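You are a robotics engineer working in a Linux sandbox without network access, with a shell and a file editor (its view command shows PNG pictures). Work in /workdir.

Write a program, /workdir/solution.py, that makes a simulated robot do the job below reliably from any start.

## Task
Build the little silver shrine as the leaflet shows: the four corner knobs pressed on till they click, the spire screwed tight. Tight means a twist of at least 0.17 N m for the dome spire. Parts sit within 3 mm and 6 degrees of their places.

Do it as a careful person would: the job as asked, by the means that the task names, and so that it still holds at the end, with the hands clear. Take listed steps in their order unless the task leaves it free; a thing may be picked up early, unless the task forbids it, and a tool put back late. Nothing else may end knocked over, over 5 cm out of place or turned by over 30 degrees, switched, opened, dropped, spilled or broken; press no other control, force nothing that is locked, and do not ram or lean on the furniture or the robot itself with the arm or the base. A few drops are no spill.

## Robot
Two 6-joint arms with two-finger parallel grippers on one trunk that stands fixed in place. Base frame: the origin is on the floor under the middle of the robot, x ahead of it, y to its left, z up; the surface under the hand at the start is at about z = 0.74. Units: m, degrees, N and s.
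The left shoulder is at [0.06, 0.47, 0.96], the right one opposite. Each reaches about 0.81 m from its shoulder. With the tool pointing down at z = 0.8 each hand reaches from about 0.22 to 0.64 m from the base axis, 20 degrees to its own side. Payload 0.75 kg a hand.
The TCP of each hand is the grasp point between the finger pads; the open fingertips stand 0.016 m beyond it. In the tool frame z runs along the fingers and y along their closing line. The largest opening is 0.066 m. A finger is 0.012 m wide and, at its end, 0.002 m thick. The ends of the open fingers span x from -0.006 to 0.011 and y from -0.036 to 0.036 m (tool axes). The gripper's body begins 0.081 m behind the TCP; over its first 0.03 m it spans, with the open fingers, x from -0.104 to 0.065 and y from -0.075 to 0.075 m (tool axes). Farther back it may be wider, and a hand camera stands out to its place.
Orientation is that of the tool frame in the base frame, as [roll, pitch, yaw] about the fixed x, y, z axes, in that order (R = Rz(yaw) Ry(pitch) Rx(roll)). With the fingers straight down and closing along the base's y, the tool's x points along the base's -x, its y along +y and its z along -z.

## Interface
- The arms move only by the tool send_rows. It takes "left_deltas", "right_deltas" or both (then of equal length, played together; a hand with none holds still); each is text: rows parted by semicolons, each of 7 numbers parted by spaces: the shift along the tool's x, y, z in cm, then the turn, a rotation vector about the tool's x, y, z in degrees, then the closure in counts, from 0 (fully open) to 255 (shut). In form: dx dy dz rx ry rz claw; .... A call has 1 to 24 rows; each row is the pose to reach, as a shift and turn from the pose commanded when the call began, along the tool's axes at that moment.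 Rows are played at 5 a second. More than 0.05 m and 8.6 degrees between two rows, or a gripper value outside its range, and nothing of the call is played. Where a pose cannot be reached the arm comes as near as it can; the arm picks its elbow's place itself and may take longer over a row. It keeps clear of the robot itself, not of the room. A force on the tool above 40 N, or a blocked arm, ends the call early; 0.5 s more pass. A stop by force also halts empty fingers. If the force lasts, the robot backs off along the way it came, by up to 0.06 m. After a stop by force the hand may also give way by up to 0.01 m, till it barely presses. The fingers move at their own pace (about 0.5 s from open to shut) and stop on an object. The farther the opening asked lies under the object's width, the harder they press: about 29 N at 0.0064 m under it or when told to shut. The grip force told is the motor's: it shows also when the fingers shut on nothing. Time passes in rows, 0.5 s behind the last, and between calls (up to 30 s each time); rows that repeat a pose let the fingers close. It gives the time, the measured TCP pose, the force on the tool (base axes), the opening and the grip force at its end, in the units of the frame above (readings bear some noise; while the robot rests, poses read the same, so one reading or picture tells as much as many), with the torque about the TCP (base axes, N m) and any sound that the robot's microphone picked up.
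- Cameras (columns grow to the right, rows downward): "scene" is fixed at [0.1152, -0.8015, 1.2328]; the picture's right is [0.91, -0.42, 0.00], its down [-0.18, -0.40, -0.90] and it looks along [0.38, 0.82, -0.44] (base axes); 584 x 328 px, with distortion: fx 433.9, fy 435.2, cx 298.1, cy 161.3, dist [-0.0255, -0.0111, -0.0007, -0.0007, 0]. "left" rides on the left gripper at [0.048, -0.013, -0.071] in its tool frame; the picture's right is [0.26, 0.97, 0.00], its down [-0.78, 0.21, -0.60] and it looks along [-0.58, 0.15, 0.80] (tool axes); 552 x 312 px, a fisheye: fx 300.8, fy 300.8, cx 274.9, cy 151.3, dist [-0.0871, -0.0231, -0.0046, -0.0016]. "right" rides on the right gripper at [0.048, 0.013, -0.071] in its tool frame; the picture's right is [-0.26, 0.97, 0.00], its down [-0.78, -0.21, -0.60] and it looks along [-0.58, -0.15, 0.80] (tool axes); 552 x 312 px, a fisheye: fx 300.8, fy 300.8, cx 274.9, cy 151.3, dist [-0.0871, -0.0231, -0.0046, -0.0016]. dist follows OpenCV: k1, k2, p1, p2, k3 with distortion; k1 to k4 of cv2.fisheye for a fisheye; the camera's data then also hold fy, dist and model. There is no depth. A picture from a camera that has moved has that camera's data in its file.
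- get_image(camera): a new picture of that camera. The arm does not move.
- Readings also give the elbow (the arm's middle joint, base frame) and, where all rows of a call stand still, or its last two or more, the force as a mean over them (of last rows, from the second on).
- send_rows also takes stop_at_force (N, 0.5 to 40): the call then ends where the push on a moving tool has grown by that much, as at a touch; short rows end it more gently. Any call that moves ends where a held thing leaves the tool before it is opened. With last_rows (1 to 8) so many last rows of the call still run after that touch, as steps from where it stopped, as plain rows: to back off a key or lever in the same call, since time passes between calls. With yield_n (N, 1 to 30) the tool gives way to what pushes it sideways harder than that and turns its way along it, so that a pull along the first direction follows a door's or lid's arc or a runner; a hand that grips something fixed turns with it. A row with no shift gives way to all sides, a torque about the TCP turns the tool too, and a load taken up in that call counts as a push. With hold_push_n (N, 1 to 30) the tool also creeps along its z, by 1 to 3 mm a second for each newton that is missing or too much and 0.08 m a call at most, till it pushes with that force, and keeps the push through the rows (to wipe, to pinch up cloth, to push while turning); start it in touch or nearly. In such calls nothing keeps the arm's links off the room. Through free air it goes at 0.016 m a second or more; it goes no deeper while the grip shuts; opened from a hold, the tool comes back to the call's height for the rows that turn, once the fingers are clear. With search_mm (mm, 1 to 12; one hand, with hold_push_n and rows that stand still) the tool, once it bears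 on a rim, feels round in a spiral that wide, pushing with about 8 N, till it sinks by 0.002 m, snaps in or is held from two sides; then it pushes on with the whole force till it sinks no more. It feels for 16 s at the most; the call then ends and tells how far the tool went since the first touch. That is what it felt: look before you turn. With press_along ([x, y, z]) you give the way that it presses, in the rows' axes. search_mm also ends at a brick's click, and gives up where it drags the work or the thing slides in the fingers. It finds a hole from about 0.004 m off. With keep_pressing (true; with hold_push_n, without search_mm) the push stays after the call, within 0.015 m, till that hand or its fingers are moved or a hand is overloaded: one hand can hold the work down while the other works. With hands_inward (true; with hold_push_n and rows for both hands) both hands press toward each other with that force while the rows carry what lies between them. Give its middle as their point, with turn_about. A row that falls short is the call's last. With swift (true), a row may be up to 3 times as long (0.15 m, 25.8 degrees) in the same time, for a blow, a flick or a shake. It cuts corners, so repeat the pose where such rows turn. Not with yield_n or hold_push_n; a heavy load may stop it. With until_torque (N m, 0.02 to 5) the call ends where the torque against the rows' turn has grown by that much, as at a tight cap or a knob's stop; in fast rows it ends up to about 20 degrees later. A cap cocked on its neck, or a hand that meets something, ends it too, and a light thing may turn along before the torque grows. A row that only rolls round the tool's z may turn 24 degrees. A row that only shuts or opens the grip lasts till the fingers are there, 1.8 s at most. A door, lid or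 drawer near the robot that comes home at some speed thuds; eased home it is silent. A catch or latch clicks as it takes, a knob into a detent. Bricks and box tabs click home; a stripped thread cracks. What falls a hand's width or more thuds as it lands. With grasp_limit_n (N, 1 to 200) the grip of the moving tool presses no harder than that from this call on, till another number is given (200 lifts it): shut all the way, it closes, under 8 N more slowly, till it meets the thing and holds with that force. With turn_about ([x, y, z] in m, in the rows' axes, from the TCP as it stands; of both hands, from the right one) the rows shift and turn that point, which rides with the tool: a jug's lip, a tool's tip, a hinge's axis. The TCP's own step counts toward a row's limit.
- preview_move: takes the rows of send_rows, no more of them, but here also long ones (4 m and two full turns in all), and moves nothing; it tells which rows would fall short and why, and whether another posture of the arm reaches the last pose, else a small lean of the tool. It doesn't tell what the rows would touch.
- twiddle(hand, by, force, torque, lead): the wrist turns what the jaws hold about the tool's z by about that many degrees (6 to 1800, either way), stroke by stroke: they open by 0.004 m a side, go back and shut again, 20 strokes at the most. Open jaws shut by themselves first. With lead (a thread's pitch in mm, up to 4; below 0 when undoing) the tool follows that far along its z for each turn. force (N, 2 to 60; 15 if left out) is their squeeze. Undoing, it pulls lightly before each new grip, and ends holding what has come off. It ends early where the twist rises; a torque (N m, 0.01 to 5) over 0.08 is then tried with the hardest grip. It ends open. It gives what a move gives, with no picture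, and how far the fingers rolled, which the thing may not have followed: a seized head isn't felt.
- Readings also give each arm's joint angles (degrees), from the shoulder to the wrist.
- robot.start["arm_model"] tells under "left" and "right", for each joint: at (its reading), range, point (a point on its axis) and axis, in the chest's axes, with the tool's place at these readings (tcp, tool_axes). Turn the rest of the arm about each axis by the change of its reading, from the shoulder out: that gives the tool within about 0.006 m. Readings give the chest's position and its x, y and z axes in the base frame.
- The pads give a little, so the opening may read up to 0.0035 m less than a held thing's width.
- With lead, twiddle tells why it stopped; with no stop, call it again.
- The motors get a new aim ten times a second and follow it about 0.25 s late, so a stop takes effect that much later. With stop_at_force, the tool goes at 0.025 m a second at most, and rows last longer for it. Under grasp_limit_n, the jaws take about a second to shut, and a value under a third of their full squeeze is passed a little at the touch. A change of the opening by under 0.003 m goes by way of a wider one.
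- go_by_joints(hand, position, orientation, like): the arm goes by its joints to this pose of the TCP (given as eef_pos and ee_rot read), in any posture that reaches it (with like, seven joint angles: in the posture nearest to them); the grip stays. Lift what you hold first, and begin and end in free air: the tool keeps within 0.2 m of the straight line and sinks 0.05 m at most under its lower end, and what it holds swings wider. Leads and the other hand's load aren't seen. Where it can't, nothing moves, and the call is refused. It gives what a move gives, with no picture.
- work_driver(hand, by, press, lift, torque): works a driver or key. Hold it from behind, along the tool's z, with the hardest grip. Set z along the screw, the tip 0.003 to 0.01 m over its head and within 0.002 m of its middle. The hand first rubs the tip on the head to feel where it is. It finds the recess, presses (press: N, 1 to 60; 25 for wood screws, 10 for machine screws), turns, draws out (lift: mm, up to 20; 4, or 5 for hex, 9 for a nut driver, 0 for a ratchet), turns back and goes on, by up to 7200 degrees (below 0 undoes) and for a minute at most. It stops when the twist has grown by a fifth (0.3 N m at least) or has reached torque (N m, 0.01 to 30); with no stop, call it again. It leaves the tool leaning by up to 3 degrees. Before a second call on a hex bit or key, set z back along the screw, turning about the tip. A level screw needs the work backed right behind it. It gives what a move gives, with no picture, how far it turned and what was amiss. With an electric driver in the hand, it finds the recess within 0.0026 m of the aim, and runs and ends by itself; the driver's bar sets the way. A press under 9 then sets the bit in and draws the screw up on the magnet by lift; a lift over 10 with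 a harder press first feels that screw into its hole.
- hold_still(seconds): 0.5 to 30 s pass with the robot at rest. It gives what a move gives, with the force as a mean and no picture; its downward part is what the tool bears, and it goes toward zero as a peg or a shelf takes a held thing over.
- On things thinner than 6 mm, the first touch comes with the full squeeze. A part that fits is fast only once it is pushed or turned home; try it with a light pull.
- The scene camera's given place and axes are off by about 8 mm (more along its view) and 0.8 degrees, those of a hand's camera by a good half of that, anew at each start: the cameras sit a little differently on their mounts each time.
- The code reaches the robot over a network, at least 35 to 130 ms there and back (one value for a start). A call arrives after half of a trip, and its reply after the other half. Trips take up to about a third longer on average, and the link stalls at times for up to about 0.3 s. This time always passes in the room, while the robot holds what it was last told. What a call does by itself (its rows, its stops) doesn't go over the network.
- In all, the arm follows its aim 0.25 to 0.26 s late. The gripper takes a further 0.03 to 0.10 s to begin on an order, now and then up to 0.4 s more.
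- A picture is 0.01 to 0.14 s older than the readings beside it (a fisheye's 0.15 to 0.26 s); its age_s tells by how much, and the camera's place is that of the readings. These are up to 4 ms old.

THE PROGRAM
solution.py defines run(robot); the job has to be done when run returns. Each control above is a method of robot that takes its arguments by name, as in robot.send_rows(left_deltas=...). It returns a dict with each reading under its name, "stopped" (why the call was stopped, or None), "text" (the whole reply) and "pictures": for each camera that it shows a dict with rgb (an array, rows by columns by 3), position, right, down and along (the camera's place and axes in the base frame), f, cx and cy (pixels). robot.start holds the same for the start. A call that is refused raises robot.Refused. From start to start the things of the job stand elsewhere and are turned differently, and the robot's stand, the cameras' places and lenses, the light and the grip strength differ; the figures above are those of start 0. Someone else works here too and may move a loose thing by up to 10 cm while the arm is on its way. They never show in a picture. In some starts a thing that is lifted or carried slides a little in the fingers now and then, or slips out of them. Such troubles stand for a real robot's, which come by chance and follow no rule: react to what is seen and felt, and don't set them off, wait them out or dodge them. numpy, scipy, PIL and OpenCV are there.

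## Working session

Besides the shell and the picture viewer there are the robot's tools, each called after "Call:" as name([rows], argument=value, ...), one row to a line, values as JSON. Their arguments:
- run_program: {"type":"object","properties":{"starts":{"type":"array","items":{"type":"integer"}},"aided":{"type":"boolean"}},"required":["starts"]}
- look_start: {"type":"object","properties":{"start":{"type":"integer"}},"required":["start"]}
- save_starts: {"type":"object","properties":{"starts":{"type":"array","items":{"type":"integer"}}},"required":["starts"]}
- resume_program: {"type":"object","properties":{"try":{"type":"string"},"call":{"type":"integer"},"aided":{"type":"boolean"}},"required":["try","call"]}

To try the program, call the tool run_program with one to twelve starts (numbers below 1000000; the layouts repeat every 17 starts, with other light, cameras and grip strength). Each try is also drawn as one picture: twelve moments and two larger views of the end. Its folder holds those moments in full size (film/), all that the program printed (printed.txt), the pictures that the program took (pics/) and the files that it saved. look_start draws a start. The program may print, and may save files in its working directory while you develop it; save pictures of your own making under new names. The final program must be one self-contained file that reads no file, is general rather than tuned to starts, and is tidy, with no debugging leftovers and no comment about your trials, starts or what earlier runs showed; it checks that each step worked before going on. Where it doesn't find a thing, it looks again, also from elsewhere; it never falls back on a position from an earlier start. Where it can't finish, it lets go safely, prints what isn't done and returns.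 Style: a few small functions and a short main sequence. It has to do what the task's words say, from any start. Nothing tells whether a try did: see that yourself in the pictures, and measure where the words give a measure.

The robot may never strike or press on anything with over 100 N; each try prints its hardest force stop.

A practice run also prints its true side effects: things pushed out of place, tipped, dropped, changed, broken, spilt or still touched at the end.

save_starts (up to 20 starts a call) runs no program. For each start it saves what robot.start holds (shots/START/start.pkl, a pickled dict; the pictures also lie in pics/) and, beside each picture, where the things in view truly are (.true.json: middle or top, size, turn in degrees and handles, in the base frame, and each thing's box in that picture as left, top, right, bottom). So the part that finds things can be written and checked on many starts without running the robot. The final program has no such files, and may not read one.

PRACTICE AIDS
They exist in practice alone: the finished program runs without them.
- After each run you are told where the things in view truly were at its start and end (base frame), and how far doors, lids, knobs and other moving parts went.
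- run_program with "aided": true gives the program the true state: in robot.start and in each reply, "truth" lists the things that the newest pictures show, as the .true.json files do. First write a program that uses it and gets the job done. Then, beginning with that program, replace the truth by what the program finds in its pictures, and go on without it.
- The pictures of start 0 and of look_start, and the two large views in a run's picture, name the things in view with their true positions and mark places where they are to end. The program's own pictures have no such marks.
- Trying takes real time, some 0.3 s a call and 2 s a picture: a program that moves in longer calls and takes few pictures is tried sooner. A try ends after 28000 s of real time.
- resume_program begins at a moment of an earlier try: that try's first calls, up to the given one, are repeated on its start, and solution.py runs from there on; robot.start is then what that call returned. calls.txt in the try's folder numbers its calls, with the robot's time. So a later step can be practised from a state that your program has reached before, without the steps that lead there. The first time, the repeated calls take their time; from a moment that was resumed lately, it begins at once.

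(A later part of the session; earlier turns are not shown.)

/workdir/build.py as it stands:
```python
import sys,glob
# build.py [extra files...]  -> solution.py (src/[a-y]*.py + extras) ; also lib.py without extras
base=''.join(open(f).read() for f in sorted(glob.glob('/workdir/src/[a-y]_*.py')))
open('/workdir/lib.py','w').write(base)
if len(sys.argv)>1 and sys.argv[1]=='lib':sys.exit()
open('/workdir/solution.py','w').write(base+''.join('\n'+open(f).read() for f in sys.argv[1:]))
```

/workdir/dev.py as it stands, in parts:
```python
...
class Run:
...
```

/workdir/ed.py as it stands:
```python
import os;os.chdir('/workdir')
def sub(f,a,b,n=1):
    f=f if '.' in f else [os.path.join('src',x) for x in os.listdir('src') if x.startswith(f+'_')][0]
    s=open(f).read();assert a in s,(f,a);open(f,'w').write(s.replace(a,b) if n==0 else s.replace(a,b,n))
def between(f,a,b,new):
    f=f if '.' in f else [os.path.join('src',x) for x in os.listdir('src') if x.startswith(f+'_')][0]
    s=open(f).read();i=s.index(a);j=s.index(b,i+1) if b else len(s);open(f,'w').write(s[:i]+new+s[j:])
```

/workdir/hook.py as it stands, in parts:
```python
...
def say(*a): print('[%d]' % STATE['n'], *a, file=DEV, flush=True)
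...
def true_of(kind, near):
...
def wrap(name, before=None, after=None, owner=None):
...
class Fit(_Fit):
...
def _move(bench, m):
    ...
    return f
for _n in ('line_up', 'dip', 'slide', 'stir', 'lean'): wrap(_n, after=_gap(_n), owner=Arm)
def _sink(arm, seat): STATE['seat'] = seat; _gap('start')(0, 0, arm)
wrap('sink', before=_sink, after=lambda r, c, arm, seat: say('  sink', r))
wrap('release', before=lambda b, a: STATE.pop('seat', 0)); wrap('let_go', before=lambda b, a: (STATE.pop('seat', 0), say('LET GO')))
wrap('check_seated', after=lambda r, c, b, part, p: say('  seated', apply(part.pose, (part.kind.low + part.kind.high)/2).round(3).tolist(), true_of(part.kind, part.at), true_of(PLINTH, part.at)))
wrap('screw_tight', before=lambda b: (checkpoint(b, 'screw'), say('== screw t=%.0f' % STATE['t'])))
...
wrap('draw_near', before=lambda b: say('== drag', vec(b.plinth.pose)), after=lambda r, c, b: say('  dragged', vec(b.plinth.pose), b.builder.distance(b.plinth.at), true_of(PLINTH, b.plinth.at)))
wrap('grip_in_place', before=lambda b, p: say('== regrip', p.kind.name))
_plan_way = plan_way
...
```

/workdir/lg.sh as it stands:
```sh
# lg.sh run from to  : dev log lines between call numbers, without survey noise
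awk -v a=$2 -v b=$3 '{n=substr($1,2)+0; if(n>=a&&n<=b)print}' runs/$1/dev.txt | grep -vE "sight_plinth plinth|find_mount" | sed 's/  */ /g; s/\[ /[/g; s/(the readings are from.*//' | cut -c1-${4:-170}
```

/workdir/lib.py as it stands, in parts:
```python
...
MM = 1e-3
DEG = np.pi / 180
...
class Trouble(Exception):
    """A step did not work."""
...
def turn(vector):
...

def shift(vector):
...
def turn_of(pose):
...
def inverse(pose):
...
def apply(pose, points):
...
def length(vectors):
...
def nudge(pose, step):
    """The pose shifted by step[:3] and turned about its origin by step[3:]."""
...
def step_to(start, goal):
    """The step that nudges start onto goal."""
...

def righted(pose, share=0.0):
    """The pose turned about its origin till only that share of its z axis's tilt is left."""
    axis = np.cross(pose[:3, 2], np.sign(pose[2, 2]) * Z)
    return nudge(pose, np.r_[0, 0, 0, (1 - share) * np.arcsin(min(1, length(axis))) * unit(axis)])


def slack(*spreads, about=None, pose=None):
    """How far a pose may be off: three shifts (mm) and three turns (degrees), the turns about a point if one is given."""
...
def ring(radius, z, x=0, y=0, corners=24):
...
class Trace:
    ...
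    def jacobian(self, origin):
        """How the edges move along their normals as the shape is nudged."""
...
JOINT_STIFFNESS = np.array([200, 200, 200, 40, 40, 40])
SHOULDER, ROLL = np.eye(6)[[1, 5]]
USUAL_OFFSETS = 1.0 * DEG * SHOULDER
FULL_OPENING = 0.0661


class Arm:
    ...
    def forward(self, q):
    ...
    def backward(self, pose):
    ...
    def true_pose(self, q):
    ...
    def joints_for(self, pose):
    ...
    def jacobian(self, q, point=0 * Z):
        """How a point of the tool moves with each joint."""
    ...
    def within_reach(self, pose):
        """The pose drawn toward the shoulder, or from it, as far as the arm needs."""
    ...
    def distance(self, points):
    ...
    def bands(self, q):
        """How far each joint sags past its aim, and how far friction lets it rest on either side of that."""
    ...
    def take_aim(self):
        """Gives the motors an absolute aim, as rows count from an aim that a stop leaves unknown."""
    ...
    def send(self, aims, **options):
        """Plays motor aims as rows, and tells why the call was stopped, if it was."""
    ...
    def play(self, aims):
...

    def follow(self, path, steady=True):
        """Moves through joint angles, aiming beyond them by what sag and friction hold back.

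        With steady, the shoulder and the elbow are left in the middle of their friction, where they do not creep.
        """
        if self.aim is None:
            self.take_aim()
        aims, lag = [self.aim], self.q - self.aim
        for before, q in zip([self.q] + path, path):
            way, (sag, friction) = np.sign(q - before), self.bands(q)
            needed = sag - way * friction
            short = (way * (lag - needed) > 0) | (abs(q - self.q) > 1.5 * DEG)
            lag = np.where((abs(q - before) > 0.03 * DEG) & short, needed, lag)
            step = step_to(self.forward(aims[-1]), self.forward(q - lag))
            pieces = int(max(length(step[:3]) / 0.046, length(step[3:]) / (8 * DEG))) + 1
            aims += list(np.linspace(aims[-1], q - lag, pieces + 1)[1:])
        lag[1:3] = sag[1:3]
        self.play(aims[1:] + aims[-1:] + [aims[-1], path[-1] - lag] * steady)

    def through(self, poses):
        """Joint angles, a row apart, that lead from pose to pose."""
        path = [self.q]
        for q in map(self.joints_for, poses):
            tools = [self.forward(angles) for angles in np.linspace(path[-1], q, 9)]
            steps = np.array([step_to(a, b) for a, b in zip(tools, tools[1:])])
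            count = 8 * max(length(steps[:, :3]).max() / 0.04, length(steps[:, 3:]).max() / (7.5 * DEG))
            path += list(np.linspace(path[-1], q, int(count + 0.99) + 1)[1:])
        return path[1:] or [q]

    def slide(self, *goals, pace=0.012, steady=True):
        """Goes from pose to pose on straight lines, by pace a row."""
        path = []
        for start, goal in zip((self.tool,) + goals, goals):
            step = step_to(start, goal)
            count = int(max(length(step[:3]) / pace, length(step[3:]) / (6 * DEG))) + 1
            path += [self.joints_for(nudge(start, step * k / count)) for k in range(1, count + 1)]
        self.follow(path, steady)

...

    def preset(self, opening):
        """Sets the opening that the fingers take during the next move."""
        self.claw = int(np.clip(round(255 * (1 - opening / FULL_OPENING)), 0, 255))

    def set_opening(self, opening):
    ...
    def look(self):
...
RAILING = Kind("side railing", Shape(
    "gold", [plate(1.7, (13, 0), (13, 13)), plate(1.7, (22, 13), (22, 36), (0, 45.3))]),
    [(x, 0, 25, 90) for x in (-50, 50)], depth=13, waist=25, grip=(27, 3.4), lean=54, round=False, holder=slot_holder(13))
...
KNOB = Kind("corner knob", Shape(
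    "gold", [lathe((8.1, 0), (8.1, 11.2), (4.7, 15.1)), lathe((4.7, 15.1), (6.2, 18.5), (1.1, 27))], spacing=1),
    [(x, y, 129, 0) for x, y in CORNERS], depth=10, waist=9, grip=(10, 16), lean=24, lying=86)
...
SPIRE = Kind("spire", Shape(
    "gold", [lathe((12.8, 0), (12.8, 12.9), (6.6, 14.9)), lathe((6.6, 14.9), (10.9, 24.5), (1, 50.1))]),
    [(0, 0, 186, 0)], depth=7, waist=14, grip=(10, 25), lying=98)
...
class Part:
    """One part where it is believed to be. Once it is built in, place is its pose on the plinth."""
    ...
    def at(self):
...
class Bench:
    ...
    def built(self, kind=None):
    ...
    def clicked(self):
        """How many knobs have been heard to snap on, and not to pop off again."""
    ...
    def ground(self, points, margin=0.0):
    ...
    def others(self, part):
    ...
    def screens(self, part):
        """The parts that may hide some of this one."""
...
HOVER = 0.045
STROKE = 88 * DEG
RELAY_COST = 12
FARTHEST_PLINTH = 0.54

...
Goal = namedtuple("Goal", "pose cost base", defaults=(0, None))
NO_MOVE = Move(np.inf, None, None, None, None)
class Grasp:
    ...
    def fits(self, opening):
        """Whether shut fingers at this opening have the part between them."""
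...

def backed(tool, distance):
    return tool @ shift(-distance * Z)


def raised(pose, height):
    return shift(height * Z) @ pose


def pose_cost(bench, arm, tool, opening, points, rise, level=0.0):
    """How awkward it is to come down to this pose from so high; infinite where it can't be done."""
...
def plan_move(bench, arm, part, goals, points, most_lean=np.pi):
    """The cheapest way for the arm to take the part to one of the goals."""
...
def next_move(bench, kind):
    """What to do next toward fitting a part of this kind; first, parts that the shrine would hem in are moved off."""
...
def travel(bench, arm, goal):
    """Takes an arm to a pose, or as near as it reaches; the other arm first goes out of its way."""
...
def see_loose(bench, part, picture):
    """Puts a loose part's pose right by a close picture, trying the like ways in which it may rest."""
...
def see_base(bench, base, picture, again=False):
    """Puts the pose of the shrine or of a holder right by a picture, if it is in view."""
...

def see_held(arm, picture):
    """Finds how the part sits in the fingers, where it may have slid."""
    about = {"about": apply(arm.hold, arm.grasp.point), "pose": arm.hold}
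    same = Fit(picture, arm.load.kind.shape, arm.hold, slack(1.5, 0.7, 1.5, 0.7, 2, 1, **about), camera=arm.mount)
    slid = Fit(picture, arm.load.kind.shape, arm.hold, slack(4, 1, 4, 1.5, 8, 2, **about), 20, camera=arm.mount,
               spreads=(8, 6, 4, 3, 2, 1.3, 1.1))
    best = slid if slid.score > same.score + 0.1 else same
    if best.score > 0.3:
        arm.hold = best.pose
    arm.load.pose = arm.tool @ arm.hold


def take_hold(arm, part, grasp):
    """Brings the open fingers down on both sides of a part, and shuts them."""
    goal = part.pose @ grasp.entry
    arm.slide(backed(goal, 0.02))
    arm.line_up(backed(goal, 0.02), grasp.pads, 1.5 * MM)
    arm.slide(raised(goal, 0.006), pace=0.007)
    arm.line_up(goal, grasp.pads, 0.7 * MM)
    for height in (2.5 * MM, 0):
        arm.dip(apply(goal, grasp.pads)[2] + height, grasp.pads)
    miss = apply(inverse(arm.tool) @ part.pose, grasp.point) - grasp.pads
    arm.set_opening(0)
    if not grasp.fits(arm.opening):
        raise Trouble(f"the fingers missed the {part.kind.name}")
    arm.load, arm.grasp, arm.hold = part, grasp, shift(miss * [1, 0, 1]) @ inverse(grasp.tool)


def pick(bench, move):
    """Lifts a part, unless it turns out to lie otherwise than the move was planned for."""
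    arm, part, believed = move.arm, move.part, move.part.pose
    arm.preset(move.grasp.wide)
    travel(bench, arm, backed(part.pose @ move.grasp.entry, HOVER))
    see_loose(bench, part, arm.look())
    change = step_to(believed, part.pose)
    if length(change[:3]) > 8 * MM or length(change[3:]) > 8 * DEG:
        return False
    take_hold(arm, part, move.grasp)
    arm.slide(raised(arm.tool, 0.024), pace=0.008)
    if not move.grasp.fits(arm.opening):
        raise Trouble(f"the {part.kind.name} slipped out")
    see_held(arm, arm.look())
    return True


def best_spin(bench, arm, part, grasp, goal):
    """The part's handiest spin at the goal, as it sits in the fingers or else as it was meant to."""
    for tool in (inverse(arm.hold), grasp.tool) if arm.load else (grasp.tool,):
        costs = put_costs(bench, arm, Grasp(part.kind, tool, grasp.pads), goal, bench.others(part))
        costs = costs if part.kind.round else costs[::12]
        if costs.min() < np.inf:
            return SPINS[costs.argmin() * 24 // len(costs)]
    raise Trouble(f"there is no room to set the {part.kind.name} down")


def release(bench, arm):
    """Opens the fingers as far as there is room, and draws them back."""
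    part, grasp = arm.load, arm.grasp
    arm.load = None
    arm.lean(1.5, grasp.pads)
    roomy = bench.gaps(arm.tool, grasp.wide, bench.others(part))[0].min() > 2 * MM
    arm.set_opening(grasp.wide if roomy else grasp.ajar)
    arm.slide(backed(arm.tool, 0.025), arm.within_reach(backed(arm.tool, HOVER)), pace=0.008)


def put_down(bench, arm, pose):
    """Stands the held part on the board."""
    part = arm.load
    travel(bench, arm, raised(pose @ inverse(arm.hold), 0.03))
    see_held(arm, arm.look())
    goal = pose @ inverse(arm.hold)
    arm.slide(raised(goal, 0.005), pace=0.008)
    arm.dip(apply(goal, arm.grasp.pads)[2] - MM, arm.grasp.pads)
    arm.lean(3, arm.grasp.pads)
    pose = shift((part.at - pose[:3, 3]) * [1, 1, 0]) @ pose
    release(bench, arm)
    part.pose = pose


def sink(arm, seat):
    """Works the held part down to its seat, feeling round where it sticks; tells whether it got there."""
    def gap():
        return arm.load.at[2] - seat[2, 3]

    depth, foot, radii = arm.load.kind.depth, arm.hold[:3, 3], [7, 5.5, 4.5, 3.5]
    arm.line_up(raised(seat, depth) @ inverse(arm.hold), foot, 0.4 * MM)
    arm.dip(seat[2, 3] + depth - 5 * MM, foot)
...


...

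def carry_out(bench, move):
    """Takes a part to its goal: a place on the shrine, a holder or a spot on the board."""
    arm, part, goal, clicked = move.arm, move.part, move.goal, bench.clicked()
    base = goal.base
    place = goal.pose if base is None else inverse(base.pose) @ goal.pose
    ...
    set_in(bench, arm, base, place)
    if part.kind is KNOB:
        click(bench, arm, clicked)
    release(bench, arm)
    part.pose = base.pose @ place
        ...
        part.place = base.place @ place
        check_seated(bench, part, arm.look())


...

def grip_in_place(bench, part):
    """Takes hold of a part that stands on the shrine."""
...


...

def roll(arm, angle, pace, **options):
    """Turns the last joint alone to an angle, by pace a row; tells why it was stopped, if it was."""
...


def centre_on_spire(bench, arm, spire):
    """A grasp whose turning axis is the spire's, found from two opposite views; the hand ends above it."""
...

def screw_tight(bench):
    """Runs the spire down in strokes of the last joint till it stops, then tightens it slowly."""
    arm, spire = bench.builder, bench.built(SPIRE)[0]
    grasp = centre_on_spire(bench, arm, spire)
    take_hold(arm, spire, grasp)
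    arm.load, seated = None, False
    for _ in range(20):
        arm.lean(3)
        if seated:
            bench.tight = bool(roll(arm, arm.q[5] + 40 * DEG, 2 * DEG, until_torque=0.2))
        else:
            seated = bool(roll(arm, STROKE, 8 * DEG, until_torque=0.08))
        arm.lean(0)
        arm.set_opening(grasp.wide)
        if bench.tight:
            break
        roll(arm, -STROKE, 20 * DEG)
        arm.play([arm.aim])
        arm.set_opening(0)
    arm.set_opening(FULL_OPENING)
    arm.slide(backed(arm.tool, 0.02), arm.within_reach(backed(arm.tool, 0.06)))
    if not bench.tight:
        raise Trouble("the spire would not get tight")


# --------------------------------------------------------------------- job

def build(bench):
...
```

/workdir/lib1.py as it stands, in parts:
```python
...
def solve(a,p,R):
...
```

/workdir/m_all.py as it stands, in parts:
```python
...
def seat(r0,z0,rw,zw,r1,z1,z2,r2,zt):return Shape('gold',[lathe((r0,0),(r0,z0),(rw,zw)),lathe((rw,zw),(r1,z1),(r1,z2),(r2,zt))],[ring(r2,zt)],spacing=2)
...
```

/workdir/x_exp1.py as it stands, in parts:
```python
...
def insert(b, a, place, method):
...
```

View /workdir/v/a.png

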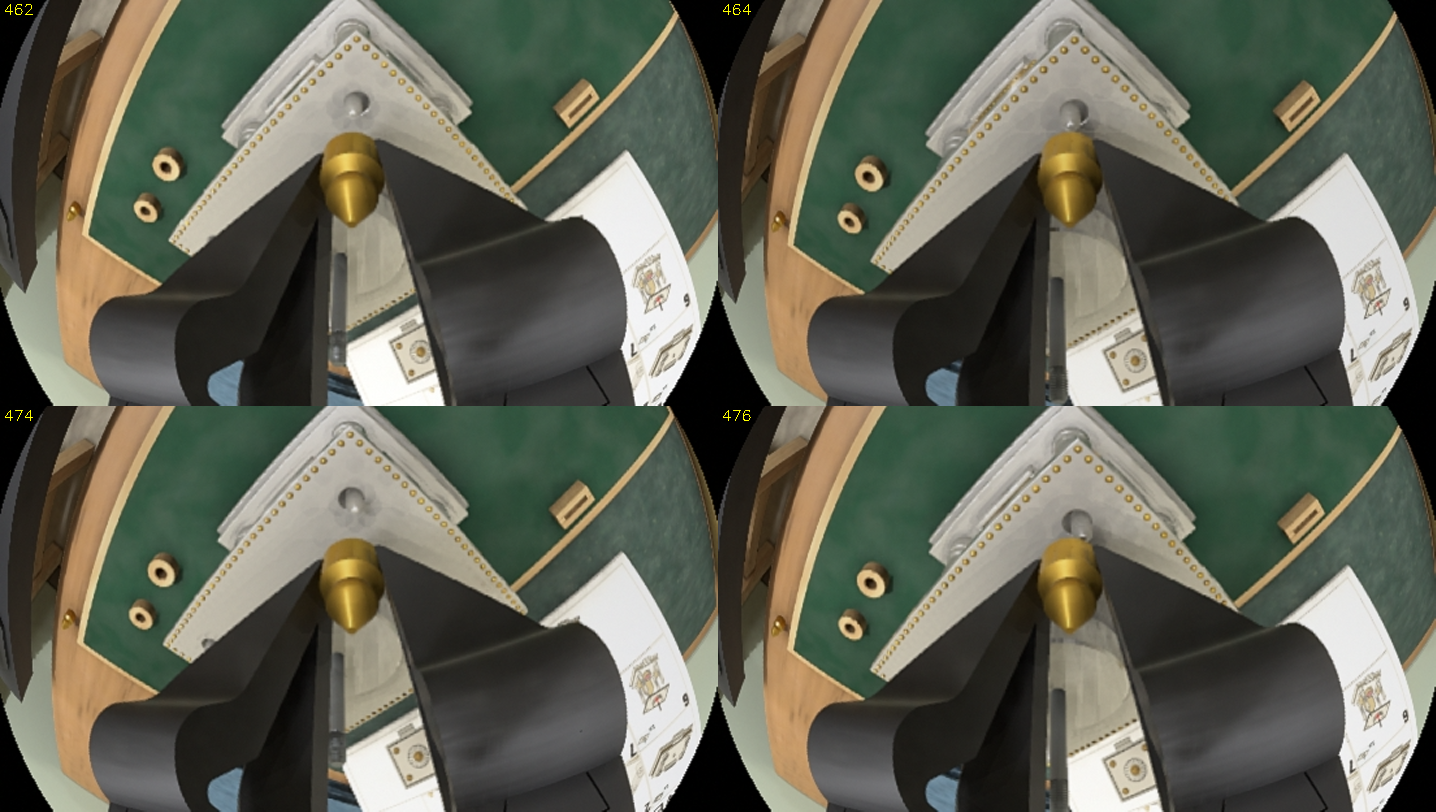

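```bash
cd /workdir && cp -r src src_ctx7
cat > e8.py <<'E'
from ed import *
between('d','    def follow(self, path','    def through(','''    def steer(self, path):
        """Motor aims for a path of joint angles, beyond them by what sag and friction hold back.

        A joint that is to rest is aimed at the middle of its friction, where it does not creep.
        """
        if self.aim is None:
            self.take_aim()
        aims, lag = [], self.q - self.aim
        for before, q in zip([self.q] + path, path):
            way, (sag, friction) = np.sign(q - before), self.bands(q)
            needed = sag - way * friction
            short = (way * (lag - needed) > 0) | (abs(q - self.q) > 1.5 * DEG)
            lag = np.where(abs(q - before) < 0.02 * DEG, sag, np.where(short, needed, lag))
            aims.append(q - lag)
        return aims

    def follow(self, path, settle=True):
        """Moves through joint angles; the shoulder is weak when the arm is stretched, and rises slowly then."""
        aims = self.steer(path)
        rows = [self.aim]
        for aim in aims:
            start, end = self.forward(rows[-1]), self.forward(aim)
            step, stretched = step_to(start, end), self.distance(start[:3, 3]) > STRETCHED
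            pieces = max(length(step[:3]) / 0.046, length(step[3:]) / (8 * DEG), stretched * (rows[-1] - aim)[1] / (1.2 * DEG))
            rows += list(np.linspace(rows[-1], aim, int(pieces) + 2)[1:])
        self.play(rows[1:] + rows[-1:] + [rows[-1], path[-1] - self.bands(path[-1])[0]] * settle)

''')
between('d','    def slide(self','    def preset(','''    def slide(self, *goals, pace=0.008):
        """Goes from pose to pose on straight lines, by pace a row."""
        path = []
        for start, goal in zip((self.tool,) + goals, goals):
            step = step_to(start, goal)
            count = int(max(length(step[:3]) / pace, length(step[3:]) / (6 * DEG))) + 1
            path += [self.joints_for(nudge(start, step * k / count)) for k in range(1, count + 1)]
        self.follow(path)

    def line_up(self, point, place):
        """Trims the swing and the elbow till the shoulder alone can lower a point of the tool onto a place."""
        for _ in range(5):
            change = np.linalg.solve(self.jacobian(self.q, point)[:, :3], place - apply(self.tool, point))
            change = np.clip(change, -0.8 * DEG, 0.8 * DEG) * (abs(change) > np.array([0.05, np.inf, 0.11]) * DEG)
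            if not change.any():
                return
            self.follow([self.q + np.r_[change, 0, 0, 0]], settle=False)

    def dip(self, point, height):
        """Lowers a point of the tool to a height by the shoulder alone, so that a touch moves no other joint."""
        drop = apply(self.tool, point)[2] - height
        if drop > 0.5 * MM:
            angles = np.linspace(0, drop / -self.jacobian(self.q, point)[2, 1], int(drop / (3 * MM)) + 2)[1:]
            self.follow([self.q + angle * SHOULDER for angle in angles], settle=False)

    def feel_down(self, drop):
        """Lowers the tool straight, in short steps, till something holds it back."""
        start, steps = self.tool, np.linspace(0, drop, int(drop / (4 * MM)) + 2)[1:]
        for step, aim in zip(steps, self.steer([self.joints_for(raised(start, -step)) for step in steps])):
            self.play([aim, aim])
            if self.tool[2, 3] > start[2, 3] - step + 2.5 * MM:
                return

    def heave(self, point, rise):
        """Raises a point of the tool by the elbow and the wrist, while the shoulder only holds."""
        def miss(change):
            tool = self.true_pose(self.q + np.insert(change, 1, 0))
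            return np.r_[(apply(tool, point) - apply(goal, point)) / (0.1 * MM), turn_of(tool @ inverse(goal)) / DEG]

        goal = raised(self.tool, rise)
        change = np.insert(least_squares(miss, np.zeros(5)).x, 1, -0.2 * DEG)
        self.follow(list(np.linspace(self.q, self.q + change, 7)[1:]))

    def leaning(self, force, point=0 * Z, q=None):
        """The aim at which a point of the tool presses down with about this force, and no joint is driven aside."""
        q = self.q if q is None else q
        sag, friction = self.bands(q)
        return q - sag - force * self.jacobian(q, point)[2] / JOINT_STIFFNESS + (force > 0) * friction * SHOULDER

    def lean(self, force, point=0 * Z, q=None):
        aim = self.leaning(force, point, q)
        self.play(list(np.linspace(aim if self.aim is None else self.aim, aim, 4)[1:]) + [aim])

''')
sub('d','FULL_OPENING = 0.0661\n','FULL_OPENING = 0.0661\nSTRETCHED = 0.56\n')
sub('h','''def backed(tool, distance):
    return tool @ shift(-distance * Z)


def raised(pose, height):
    return shift(height * Z) @ pose


''','')
sub('a','def righted(','''def backed(tool, distance):
    return tool @ shift(-distance * Z)


def raised(pose, height):
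    return shift(height * Z) @ pose


def righted(''')

between('k','def see_held','def best_spin','''def see_held(arm, picture):
    """Finds how the part sits in the fingers, where it may have slid down or swung."""
    def fit_from(guess, *spreads, **options):
        covariance = slack(*spreads, about=arm.grasp.pads, pose=guess)
        return Fit(picture, arm.load.kind.shape, guess, covariance, camera=arm.mount, **options)

    best = fit_from(arm.hold, 1.5, 0.7, 1.5, 0.7, 2, 1)
    if best.score < 0.55:
        down, pads = -arm.tool[2, :3] * [1, 0, 1], arm.grasp.pads
        guesses = [shift(pads + slip * MM * down) @ turn(swing * DEG * Y) @ shift(-pads) @ arm.hold
                   for slip, swing in ((0, 0), (-4, 0), (4, 0), (8, 0), (12, 0), (0, -10), (0, 10))]
        slid = max((fit_from(guess, 3, 1, 3, 1.5, 6, 2, reach=10, spreads=(6, 4, 3, 2, 1.3, 1.1)) for guess in guesses),
                   key=lambda fit: fit.score)
        best = slid if slid.score > max(0.25, best.score) + 0.15 else best
    if best.score > 0.3:
        arm.hold = best.pose
    arm.load.pose = arm.tool @ arm.hold


def take_hold(arm, part, grasp):
    """Brings the open fingers down on both sides of a part, and shuts them."""
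    goal = part.pose @ grasp.entry
    place = apply(goal, grasp.pads)
    arm.slide(backed(goal, 0.02), raised(goal, 0.007))
    arm.line_up(grasp.pads, place)
    for height in (2.5 * MM, 0):
        arm.dip(grasp.pads, place[2] + height)
    miss = apply(inverse(arm.tool) @ part.pose, grasp.point) - grasp.pads
    arm.lean(0)
    arm.set_opening(0)
    if not grasp.fits(arm.opening):
        raise Trouble(f"the fingers missed the {part.kind.name}")
    arm.load, arm.grasp, arm.hold = part, grasp, shift(miss * [1, 0, 1]) @ inverse(grasp.tool)


def lift(arm):
    """Raises the held part clear of its holder or of the ground."""
    part, height = arm.load, arm.load.at[2] + 0.018
    for _ in range(4):
        arm.lean(0)
        if arm.joints_for(arm.tool)[2] < 55 * DEG:
            arm.heave(arm.hold[:3, 3], 0.016)
        else:
            arm.slide(raised(arm.tool, 0.024), pace=0.006)
        if not arm.grasp.fits(arm.opening):
            raise Trouble(f"the {part.kind.name} slipped out")
        if part.at[2] > height:
            return
    arm.load = None
    raise Trouble(f"the {part.kind.name} is stuck")


def pick(bench, move):
    """Lifts a part, unless it turns out to lie otherwise than the move was planned for."""
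    arm, part, believed = move.arm, move.part, move.part.pose
    arm.preset(move.grasp.wide)
    travel(bench, arm, backed(part.pose @ move.grasp.entry, HOVER))
    see_loose(bench, part, arm.look())
    change = step_to(believed, part.pose)
    if length(change[:3]) > 8 * MM or length(change[3:]) > 8 * DEG:
        return False
    take_hold(arm, part, move.grasp)
    lift(arm)
    see_held(arm, arm.look())
    return True


''')
sub('k','arm.within_reach(backed(arm.tool, HOVER)), pace=0.008)','arm.within_reach(backed(arm.tool, HOVER)))')
sub('k','''    arm.slide(raised(goal, 0.005), pace=0.008)
    arm.dip(apply(goal, arm.grasp.pads)[2] - MM, arm.grasp.pads)
''','''    arm.slide(raised(goal, 0.005))
    arm.dip(arm.grasp.pads, apply(goal, arm.grasp.pads)[2] - MM)
''')
between('k','def sink','def carry_out','''def sink(arm, seat, feelers):
    """Lowers the held part to its seat, touching down a little aside where it does not go in; tells whether it got there."""
    def gap():
        return arm.load.at[2] - seat[2, 3]

    depth, foot = arm.load.kind.depth, arm.hold[:3, 3]
    for aside in feelers:
        entry = shift(aside + depth * Z) @ seat
        if gap() < depth + 4 * MM:
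            arm.slide(raised(entry, 6 * MM) @ inverse(arm.hold), pace=0.004)
        arm.line_up(foot, entry[:3, 3])
        arm.dip(foot, entry[2, 3] - 4 * MM)
        before = np.inf
        while 2 * MM < gap() < before - 1.5 * MM:
            before = gap()
            arm.feel_down(before - MM)
        if gap() < min(depth / 2, 5 * MM):
            arm.lean(5, foot)
            return length(arm.load.at - seat[:3, 3]) < 7 * MM
    return False


def click(arm, snaps):
    """Presses the held knob, harder and harder, till more than so many snaps have been heard; tells whether they were."""
    for force in (8, 11, 15):
        if arm.sounds.count("snap") == snaps:
            arm.lean(force, arm.hold[:3, 3])
    return arm.sounds.count("snap") > snaps


def set_in(bench, arm, base, place):
    """Fits the held part to its place on the shrine or on a holder."""
    def above(height):
        return raised(base.pose @ place, kind.depth + height) @ inverse(arm.hold)

    kind, snaps = arm.load.kind, arm.sounds.count("snap")
    travel(bench, arm, above(0.025))
    for radius in (1.8, 2.4, 3.2):
        for height in (0.009, None):
            picture = arm.look()
            see_held(arm, picture)
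            see_base(bench, base, picture, again=not height)
            if height:
                arm.slide(above(height))
        feelers = np.vstack([0 * Z, ring(radius * MM, 0, corners=6)[[0, 3, 1, 4, 2, 5]]])
        if sink(arm, base.pose @ place, feelers) and (kind is not KNOB or click(arm, snaps)):
            return
        arm.slide(raised(arm.tool, above(0.006)[2, 3] - arm.tool[2, 3]), arm.within_reach(above(0.025)), pace=0.005)
    raise Trouble(f"the {kind.name} would not go in")


def see_built(bench, part, picture):
    """The fit of a part of the shrine in a picture."""
    see_base(bench, bench.top, picture)
    return Fit(picture, part.kind.shape, part.pose, slack(2, 2, 1.5, 1.5, 1.5, 2), 10, screens=bench.screens(part))


def check_seated(bench, arm, part):
    """Makes sure that a part stands in its place on the shrine."""
    see_built(bench, part, arm.look())


''')
sub('k','''    arm, part, goal, clicked = move.arm, move.part, move.goal, bench.clicked()
''','''    arm, part, goal = move.arm, move.part, move.goal
''')
sub('k','''    if part.kind is KNOB:
        click(bench, arm, clicked)
''','')
sub('k','check_seated(bench, part, arm.look())','check_seated(bench, arm, part)')
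between('k','def grip_in_place','def roll','''def press_again(bench, knob):
    """Takes hold of a knob on its pin and presses it."""
    arm = bench.builder
    move = plan_move(bench, arm, knob, [Goal(knob.pose)], bench.others(knob), KNOB.lean)
    if move is NO_MOVE:
        raise Trouble("a corner knob cannot be reached")
    arm.preset(move.grasp.wide)
    travel(bench, arm, backed(knob.pose @ move.grasp.tool, 0.025))
    fit, snaps = see_built(bench, knob, arm.look()), arm.sounds.count("snap")
    take_hold(arm, Part(KNOB, fit.pose if fit.score > 0.4 else knob.pose, knob.place), move.grasp)
    click(arm, snaps)
    release(bench, arm)


def click_knobs(bench):
    """Presses the knobs once more, in turn, while any has popped off again."""
    knobs = bench.built(KNOB)
    for knob in knobs * 2:
        if bench.clicked() < len(knobs):
            press_again(bench, knob)
    if bench.clicked() < len(knobs):
        raise Trouble("a corner knob would not click")


''')
between('k','def screw_tight',None,'''def screw_tight(bench):
    """Runs the spire down in strokes of the last joint till it stops, then tightens it slowly."""
    def lean(force):
        arm.lean(force, q=np.where(SHOULDER + ROLL, arm.q, centred))

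    arm, spire = bench.builder, bench.built(SPIRE)[0]
    grasp = centre_on_spire(bench, arm, spire)
    take_hold(arm, spire, grasp)
    arm.load, seated, centred = None, False, arm.q
    for _ in range(20):
        lean(9 if seated else 2)
        if seated:
            bench.tight = bool(roll(arm, arm.q[5] + 66 * DEG, 3 * DEG, until_torque=TIGHT))
        else:
            seated = bool(roll(arm, STROKE, 8 * DEG, until_torque=0.08))
        lean(0)
        arm.set_opening(grasp.wide)
        if bench.tight:
            break
        roll(arm, -STROKE, 20 * DEG)
        arm.play([arm.aim])
        arm.set_opening(0)
    arm.set_opening(FULL_OPENING)
    arm.slide(backed(arm.tool, 0.02), arm.within_reach(backed(arm.tool, 0.06)))
    if not bench.tight:
        raise Trouble("the spire would not get tight")
''')
sub('h','STROKE = 88 * DEG\n','STROKE = 88 * DEG\nTIGHT = 0.2\n')
sub('l',', pace=0.008','',0)
sub('hook.py',"('line_up', 'dip', 'slide', 'stir', 'lean')","('line_up', 'dip', 'slide', 'feel_down', 'lean')")
sub('hook.py',"def _sink(arm, seat):","def _sink(arm, seat, f):")
sub('hook.py',"after=lambda r, c, arm, seat: say('  sink', r))","after=lambda r, c, arm, seat, f: say('  sink', r))")
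sub('hook.py',"after=lambda r, c, b, part, p: say('  seated'","after=lambda r, c, b, arm, part: say('  seated'")
sub('hook.py',"wrap('grip_in_place'","wrap('lift', before=lambda arm: arm.load.pose, after=lambda r, c, arm: say('  lifted', step_to(c, arm.load.pose)/U6))\nwrap('heave', before=lambda arm, *a: arm.load.pose, after=lambda r, c, arm, *a: say('  heave', step_to(c, arm.load.pose)/U6, force(arm), 'open %.1f' % (arm.opening/MM)), owner=Arm)\nwrap('press_again'")
E
python3 e8.py && grep -n "pace=" src/*.py | cut -c1-140; python3 build.py hook.py && python3 -c "import lib"; cat dry.py | head -40
```

```text
src/d_arm.py:165:    def slide(self, *goals, pace=0.008):
src/k_handling.py:76:            arm.slide(raised(arm.tool, 0.024), pace=0.006)
src/k_handling.py:143:            arm.slide(raised(entry, 6 * MM) @ inverse(arm.hold), pace=0.004)
src/k_handling.py:181:        arm.slide(raised(arm.tool, above(0.006)[2, 3] - arm.tool[2, 3]), arm.within_reach(above(0.025)), pace=0.005)
src/k_handling.py:229:        arm.slide(shift((move.goal.pose[:3, 3] - move.part.at) * [1, 1, 0]) @ arm.tool, pace=0.006)
# kinematic dry run of the planner with true places: no physics, no vision
import sys,pickle,numpy as np,os,time
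N=int(sys.argv[1]);os.makedirs('/tmp/d%d'%N,exist_ok=True);os.chdir('/tmp/d%d'%N)
sys.path.insert(0,'/workdir');import solution as S
from dev import truth
class R:
    class Refused(Exception):pass
    def __init__(s,n):
        s.start=pickle.load(open(f'/workdir/shots/{n}/start.pkl','rb'));s.r={k:v for k,v in s.start.items() if k not in('pictures',)};s.P={};s.t=0
        s.A={h:S.Arm(s,h) for h in('left','right')};s.P={h:a.forward(a.q) for h,a in s.A.items()};s.Q={h:a.q for h,a in s.A.items()};s.heard=None
    def settle(s,h):
        a=s.A[h];aim=a.backward(s.P[h]);sag,fr=a.bands(s.Q[h]);s.Q[h]=np.clip(s.Q[h],aim+sag-fr,aim+sag+fr)
    def out(s):
        for h in s.P:
            P=s.A[h].forward(s.Q[h]);s.r[h+'_eef_pos']=P[:3,3].tolist();s.r[h+'_ee_rot']=S.Rotation.from_matrix(P[:3,:3]).as_euler('xyz',degrees=True).tolist()
        s.t+=.7;h,s.heard=s.heard,None;return dict(s.r,text='',stopped=None,time_s=s.t,heard=h)
    def go_by_joints(s,hand,position,orientation):
        P=S.shift(position);P[:3,:3]=S.Rotation.from_euler('xyz',orientation,degrees=True).as_matrix();s.P[hand]=P;s.settle(hand);return s.out()
    def send_rows(s,**kw):
        for h in s.P:
            if h+'_deltas' in kw:
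                rows=np.array([r.split() for r in kw[h+'_deltas'].split(';')],float);assert len(rows)<=24;P0=prev=s.P[h];s.t+=.2*len(rows)
                for r in rows:
                    P=P0@S.shift(r[:3]/100)@S.turn(r[3:6]*S.DEG);e=S.step_to(prev,P);assert S.length(e[:3])<.05 and S.length(e[3:])<(24 if S.length(e[:3])<1e-5 else 8.6)*S.DEG,e;prev=P
                    if s.A[h].room(P)<-.08:print('LIMIT',S.STATE['n'],h,s.A[h].backward(P)/S.DEG)
                    s.P[h]=P;s.settle(h)
                s.r[h+'_gripper_width']=.0661*(1-r[6]/255) if r[6]<255 else W[0]-.001
        o=s.out()
        if 'until_torque' in kw:o['stopped']='twist'
        return o
    def get_image(s,camera):return dict(pictures={},text='')
W=[0]
class F:
    def __init__(s,p,shape,guess,*a,**k):s.pose,s.score,s.seen=guess,.9,1
S.Fit=F;S.Arm.look=lambda a:None;S.see_loose=lambda *a:None;_p=S.take_hold
def pk(a,part,g):W[0]=part.kind.width;return _p(a,part,g)
S.take_hold=pk
def clk(b,a,c):a.sounds+=' snap'
S.click=clk
def stock(b):
```

```bash
cd /workdir && python3 mkres.py 011_start2 102 && cat > x_e.py <<'E'
def experiment(b):
    move = next_move(b, RAILING); _move(b, move); arm, part = move.arm, move.part
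    for k, limit in enumerate((200, 200, 10, 200)):
        arm.preset(move.grasp.wide)
        travel(b, arm, backed(part.pose @ move.grasp.entry, HOVER))
        see_loose(b, part, arm.look()); pose = part.pose
        arm.send([arm.aim], grasp_limit_n=limit)
        take_hold(arm, part, move.grasp); q = arm.q; say('q', q/DEG, 'limit', limit)
        if k == 3: break
        arm.lean(0)
        try: arm.heave(arm.hold[:3, 3], 0.009)
        except Trouble as e: say(e)
        arm.look(); say(true_of(RAILING, part.at), (arm.q - q)/DEG)
        arm.follow(list(np.linspace(arm.q, q, 5)[1:])); release(b, arm); part.pose = pose
    lift(arm); see_held(arm, arm.look()); say(true_of(RAILING, part.at))
    place = inverse(move.goal.base.pose) @ move.goal.pose @ best_spin(b, arm, part, move.grasp, move.goal)
    set_in(b, arm, move.goal.base, place); release(b, arm)
E
python3 build.py hook.py x_res.py x_e.py
```

```text
checkpoint side railing 102 {'right': 179, 'left': 0}
```

Call:
resume_program(try="011_start2", call=102, aided=true)

```text
start 2: the program ran to its end; ended at 291 s after 41 calls; force stops 0; side effects: none; picture: runs/014_start2/film.png
truly, at the start (base frame, m): shrine plinth middle [0.436, -0.15, 0.771], turned -90.0 degrees; lotus seat middle [0.318, -0.263, 0.762], turned 103.0 degrees; arched panel middle [0.565, -0.29, 0.796], turned -90.0 degrees; side railing middle [0.58, -0.385, 0.775], turned -90.0 degrees; side railing middle [0.59, -0.035, 0.775], turned -90.0 degrees; shrine pillar middle [0.375, -0.29, 0.81], turned -90.0 degrees; shrine pillar middle [0.375, -0.35, 0.81], turned -90.0 degrees; shrine pillar middle [0.445, -0.29, 0.81], turned -90.0 degrees; shrine pillar middle [0.445, -0.35, 0.81], turned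 -90.0 degrees; shrine roof middle [0.487, 0.021, 0.787], turned -31.0 degrees; fluted dome middle [0.328, 0.182, 0.767], turned 1.0 degrees; corner knob middle [0.334, -0.199, 0.765], turned -122.0 degrees; corner knob middle [0.496, -0.271, 0.765], turned -27.0 degrees; corner knob middle [0.638, -0.304, 0.753], turned 18.0 degrees; corner knob middle [0.375, -0.251, 0.765], turned 16.0 degrees; dome spire middle [0.439, 0.221, 0.75], turned 144.0 degrees
truly, at the end (base frame, m): shrine plinth middle [0.436, -0.15, 0.771], turned -90.0 degrees; lotus seat middle [0.441, -0.15, 0.786], turned -1.0 degrees; arched panel middle [0.485, -0.15, 0.82], turned -90.0 degrees; side railing middle [0.58, -0.385, 0.775], turned -90.0 degrees; side railing middle [0.606, -0.026, 0.764], turned -90.0 degrees; shrine pillar middle [0.375, -0.29, 0.81], turned -90.0 degrees; shrine pillar middle [0.375, -0.35, 0.81], turned -90.0 degrees; shrine pillar middle [0.445, -0.29, 0.81], turned -90.0 degrees; shrine pillar middle [0.445, -0.35, 0.81], turned -90.0 degrees; shrine roof middle [0.487, 0.021, 0.787], turned -31.0 degrees; fluted dome middle [0.328, 0.182, 0.767], turned 1.0 degrees; corner knob middle [0.334, -0.199, 0.765], turned -122.0 degrees; corner knob middle [0.496, -0.271, 0.765], turned -27.0 degrees; corner knob middle [0.638, -0.304, 0.753], turned 18.0 degrees; corner knob middle [0.375, -0.251, 0.765], turned 16.0 degrees; dome spire middle [0.439, 0.221, 0.75], turned 144.0 degrees
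 pose = part.pose
    ~~~~~~~~~^^^^^^^^^^^^^^^^^^^^^
  File "solution.py", line 1712, in g
    try: r = f(*a, **k)
             ~^^^^^^^^^
  File "solution.py", line 1323, in see_loose
    raise Trouble(f"the {kind.name} is not where it was")
<run_path>.Trouble: the side railing is not where it was
```

```bash
cd /workdir; bash lg.sh 014_start2 0 999 150 | grep -v "fit_from\|^ \|^Trace"; cat > q3.py <<'E'
from dev import *
import sys
def rd(a,r):
    p=shift(r[a.side+'_eef_pos']);p[:3,:3]=Rotation.from_euler('xyz',r[a.side+'_ee_rot'],degrees=True).as_matrix();return a.backward(p)
R=Run(sys.argv[1]);a=R.arms['right'];aim=None;n0,n1=int(sys.argv[2]),int(sys.argv[3]);full=len(sys.argv)>4;t=0
c=[l for l in R.L if l['call']=='tag' and 'state' in l]
if R.L[1].get('n',1)>1 and c and c[0]['state']['arms'][0][5] is not None:aim=a.forward(np.array(c[0]['state']['arms'][0][5]))
np.set_printoptions(precision=1)
S=lambda v:' '.join('%.1f'%x for x in v)
for l in R.L:
    if l['call']=='go_by_joints' and l['args']['hand']=='right':
        aim=shift(l['args']['position']);aim[:3,:3]=Rotation.from_euler('xyz',l['args']['orientation'],degrees=True).as_matrix();Q=[a.backward(aim)]
    elif l['call']=='send_rows' and 'right_deltas' in l['args']:
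        rows=np.array([[float(x) for x in t.split()] for t in l['args']['right_deltas'].split(';')])
        A=[aim@shift(r[:3]/100)@turn(r[3:6]*DEG) for r in rows];Q=[a.backward(x) for x in A];aim=A[-1]
    else:continue
    r=l['reply']
    if n0<=l['n']<=n1:
        if full:
            for q in Q[:12]:print('        aim',S(q/DEG))
        print(l['n'],len(Q),'q',S(rd(a,r)/DEG),'| lag',S((rd(a,r)-Q[-1])/DEG),'|',S(a.true_pose(rd(a,r))[:3,3]/MM),'| F',S(r['right_contact_force']),'w%.1f'%(r['right_gripper_width']*1000),str(r['stopped'] or '')[:17],r.get('heard') or '')
E
python3 q3.py 014_start2 103 143
```

```text
[103] == side railing right onto plinth from [592. -34. 752.] to [445. -102. 776.] cost 32.7 skew -6 lean 37/37 t=224 cpu 1
[106] loose [0.591, -0.038, 0.774] TRUE [0.59, -0.035, 0.775] y-90.0 t0
[116] shut 2.8 [0.03 1.63 2.31 0.41 0.46 0.04] [10.1 4.5 3.3]
[116] q [30.26 67.84 35.37 35.5 56.37 104.88] limit 200
[118] heave [-0.56 0.17 9.48 -0.32 0.22 0.58] [10.3 4.9 -0.4] open 2.4
[119] TRUE [0.589, -0.034, 0.785] y-92.0 t2 [0.03 -0.45 -1.12 -0.68 1.95 0.8 ]
[125] loose [0.59, -0.037, 0.774] TRUE [0.59, -0.034, 0.775] y-92.0 t0
[134] shut 2.7 [0.29 0.25 -0.58 -0.3 0.25 0.57] [9. 3.9 2.6]
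[134] q [30.6 67.08 37.28 34.66 54.63 105.71] limit 200
[136] heave [5.85 3.55 24.15 0.4 -0.63 0.41] [-0.5 -0.3 1.1] open 2.6
[137] TRUE [0.595, -0.031, 0.8] y-93.0 t4 [0. -0.17 -4.38 -1.49 3.54 2. ]
[143] !! in see_loose Trouble('the side railing is not where it was')
[143] Traceback (most recent call last):
<run_path>.Trouble: the side railing is not where it was

[143] END t=290
104 24 q 30.1 50.2 44.8 26.9 66.1 84.1 | lag 0.2 0.6 0.6 -0.5 0.2 -0.3 | 568.0 -84.0 908.5 | F -9.5 -5.4 0.8 w19.8  
105 10 q 28.8 57.6 49.7 36.5 52.6 101.2 | lag 0.1 1.9 0.7 -0.1 -0.2 -0.2 | 584.9 -78.3 821.9 | F 6.2 2.8 -1.7 w19.8  
107 1 q 28.8 57.6 49.7 36.5 52.6 101.2 | lag 0.1 1.9 0.7 -0.1 -0.2 -0.2 | 584.9 -78.2 822.0 | F 4.1 2.0 -1.4 w19.8  
108 8 q 30.3 66.1 38.0 35.0 55.3 104.7 | lag 0.1 1.4 1.6 -0.2 -0.5 -0.1 | 588.2 -56.0 793.2 | F -4.7 -2.7 -1.5 w19.8  
109 2 q 30.3 66.0 35.9 35.1 55.5 104.7 | lag 0.0 1.8 0.3 -0.2 0.3 0.0 | 595.0 -51.6 808.3 | F -10.8 -6.0 -0.4 w19.8  
110 2 q 30.4 66.1 36.0 35.0 56.1 105.0 | lag 0.0 2.0 -0.6 -0.3 0.7 0.3 | 592.5 -52.5 805.4 | F -12.3 -6.9 0.7 w19.8  
111 2 q 30.2 66.2 34.7 34.9 56.3 105.3 | lag 0.0 2.0 -0.4 -0.2 0.4 0.3 | 596.9 -51.9 812.6 | F 11.5 5.6 -0.9 w19.8  
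112 2 q 30.2 66.1 35.8 35.0 56.3 105.2 | lag -0.2 1.9 -0.2 -0.2 0.1 -0.1 | 594.0 -53.9 806.7 | F 6.4 4.4 -0.4 w19.8  
113 2 q 30.2 66.0 35.9 34.9 56.1 105.3 | lag -0.2 1.8 0.5 -0.3 -0.1 0.1 | 594.4 -53.6 807.4 | F 12.8 6.8 -1.2 w19.8  
114 7 q 30.2 67.8 35.8 35.2 55.8 104.9 | lag -0.0 0.7 0.4 0.1 -0.1 -0.4 | 590.8 -55.4 787.5 | F 6.8 2.4 1.5 w19.8  
115 4 q 30.2 67.8 35.3 35.0 56.2 105.1 | lag 0.0 1.9 -0.1 -0.4 0.4 0.2 | 591.4 -54.8 790.4 | F -12.3 -6.9 -0.1 w19.8  
116 3 q 30.3 67.8 35.4 35.5 56.4 104.9 | lag 0.1 2.0 -0.1 0.1 0.6 -0.0 | 589.7 -53.5 790.1 | F 10.1 4.5 3.3 w2.8  
117 4 q 30.3 67.6 35.9 35.6 56.2 104.7 | lag 0.0 1.7 0.9 -0.1 -0.0 -0.2 | 588.8 -53.7 790.1 | F -5.1 -3.7 -0.1 w2.3  
118 10 q 30.3 67.4 34.3 34.8 58.3 105.7 | lag 0.1 1.9 0.6 -0.4 0.1 -0.3 | 588.5 -53.4 799.7 | F 10.3 4.9 -0.4 w2.4  
120 7 q 30.1 68.4 34.5 36.0 57.2 105.0 | lag -0.2 2.4 -0.5 0.3 1.0 0.1 | 589.5 -53.7 790.0 | F 10.9 4.8 2.6 w2.4  
121 4 q 30.0 68.6 33.9 36.0 57.8 105.2 | lag -0.0 0.3 -0.4 -0.0 0.6 0.2 | 589.1 -53.8 789.9 | F -13.1 -7.3 6.9 w2.4  
122 3 q 30.0 69.2 33.7 35.9 57.7 105.0 | lag -0.0 0.9 -0.6 -0.1 0.4 -0.0 | 588.9 -54.3 785.1 | F 4.3 2.4 1.4 w19.7  
123 18 q 27.9 59.4 45.6 37.4 56.8 101.2 | lag 0.1 1.6 0.1 -0.3 0.1 0.1 | 587.2 -80.4 824.9 | F -10.0 -4.7 -0.6 w19.7  
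124 6 q 28.0 58.4 47.4 36.7 55.0 101.0 | lag -0.1 2.1 -0.4 -0.3 0.3 0.3 | 588.5 -82.1 825.4 | F 0.6 0.1 -0.3 w19.7  
126 1 q 28.0 58.4 47.4 36.6 55.0 101.0 | lag -0.1 2.1 -0.5 -0.3 0.3 0.3 | 588.5 -82.0 825.5 | F 0.4 0.7 -0.8 w19.7  
127 9 q 30.6 65.2 38.8 34.5 54.3 106.2 | lag -0.0 1.7 -0.1 -0.6 0.6 0.4 | 589.6 -54.1 799.1 | F -12.7 -6.4 0.1 w19.7  
128 2 q 30.6 65.1 37.8 34.6 54.3 105.9 | lag -0.0 1.8 0.5 -0.1 0.2 -0.3 | 593.1 -51.7 807.1 | F 10.0 6.0 -1.0 w19.7  
129 2 q 30.6 65.2 38.0 34.8 54.4 105.6 | lag -0.0 2.0 0.1 -0.1 0.1 -0.3 | 591.9 -52.2 804.3 | F 2.5 2.0 -1.7 w19.7  
130 2 q 30.6 64.9 38.1 34.9 54.3 105.6 | lag 0.0 1.6 1.0 -0.1 0.1 -0.1 | 592.4 -51.5 807.5 | F -6.7 -4.9 -0.6 w19.7  
131 7 q 30.6 66.4 38.3 34.8 53.9 105.5 | lag -0.0 0.3 0.6 -0.3 -0.3 -0.1 | 589.3 -54.5 788.6 | F -3.0 -2.3 2.8 w19.7  
132 2 q 30.6 66.8 38.6 34.9 53.9 105.4 | lag 0.0 0.6 0.6 -0.2 0.0 -0.1 | 587.8 -55.1 783.5 | F -12.7 -6.2 2.3 w19.7  
133 4 q 30.6 67.0 37.4 34.8 54.6 105.7 | lag -0.0 2.2 -0.8 -0.3 0.9 0.2 | 589.0 -54.0 787.3 | F -4.3 -1.6 -0.1 w19.7  
134 3 q 30.6 67.1 37.3 34.7 54.6 105.7 | lag 0.0 2.2 -0.9 -0.4 0.9 0.3 | 589.0 -53.8 786.9 | F 9.0 3.9 2.6 w2.7  
135 4 q 30.7 66.9 37.5 34.3 54.7 105.7 | lag 0.1 1.7 0.6 -0.5 0.2 -0.0 | 588.2 -54.1 787.5 | F -16.4 -9.6 -0.5 w2.6  
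136 10 q 30.6 66.9 32.9 33.2 58.2 107.7 | lag 0.0 2.2 -2.3 -0.7 1.3 0.8 | 593.8 -50.8 811.5 | F -0.5 -0.3 1.1 w2.6  
138 7 q 30.5 66.4 36.9 35.7 54.1 105.5 | lag -0.1 1.2 0.0 0.8 -0.4 -0.2 | 593.2 -50.0 799.4 | F 11.4 6.4 5.7 w2.6  
139 4 q 30.5 66.3 37.1 35.9 54.2 105.4 | lag -0.1 -0.0 0.4 0.2 0.1 -0.1 | 592.9 -50.5 799.4 | F -2.9 -0.6 5.3 w2.6  
140 3 q 30.5 66.6 37.0 35.5 54.3 105.5 | lag -0.1 0.3 0.3 -0.2 0.2 -0.0 | 592.2 -51.8 795.3 | F 3.8 1.9 2.5 w19.4  
141 19 q 28.2 57.4 48.4 37.1 54.1 101.9 | lag -0.1 2.0 -0.1 -0.3 0.7 0.3 | 588.1 -79.7 832.1 | F -2.9 -2.2 -1.3 w19.4  
142 5 q 28.4 57.0 50.1 36.7 52.6 101.4 | lag -0.1 1.8 -0.0 -0.2 0.1 -0.3 | 586.7 -81.2 826.2 | F 2.8 1.5 -0.3 w19.4  
```

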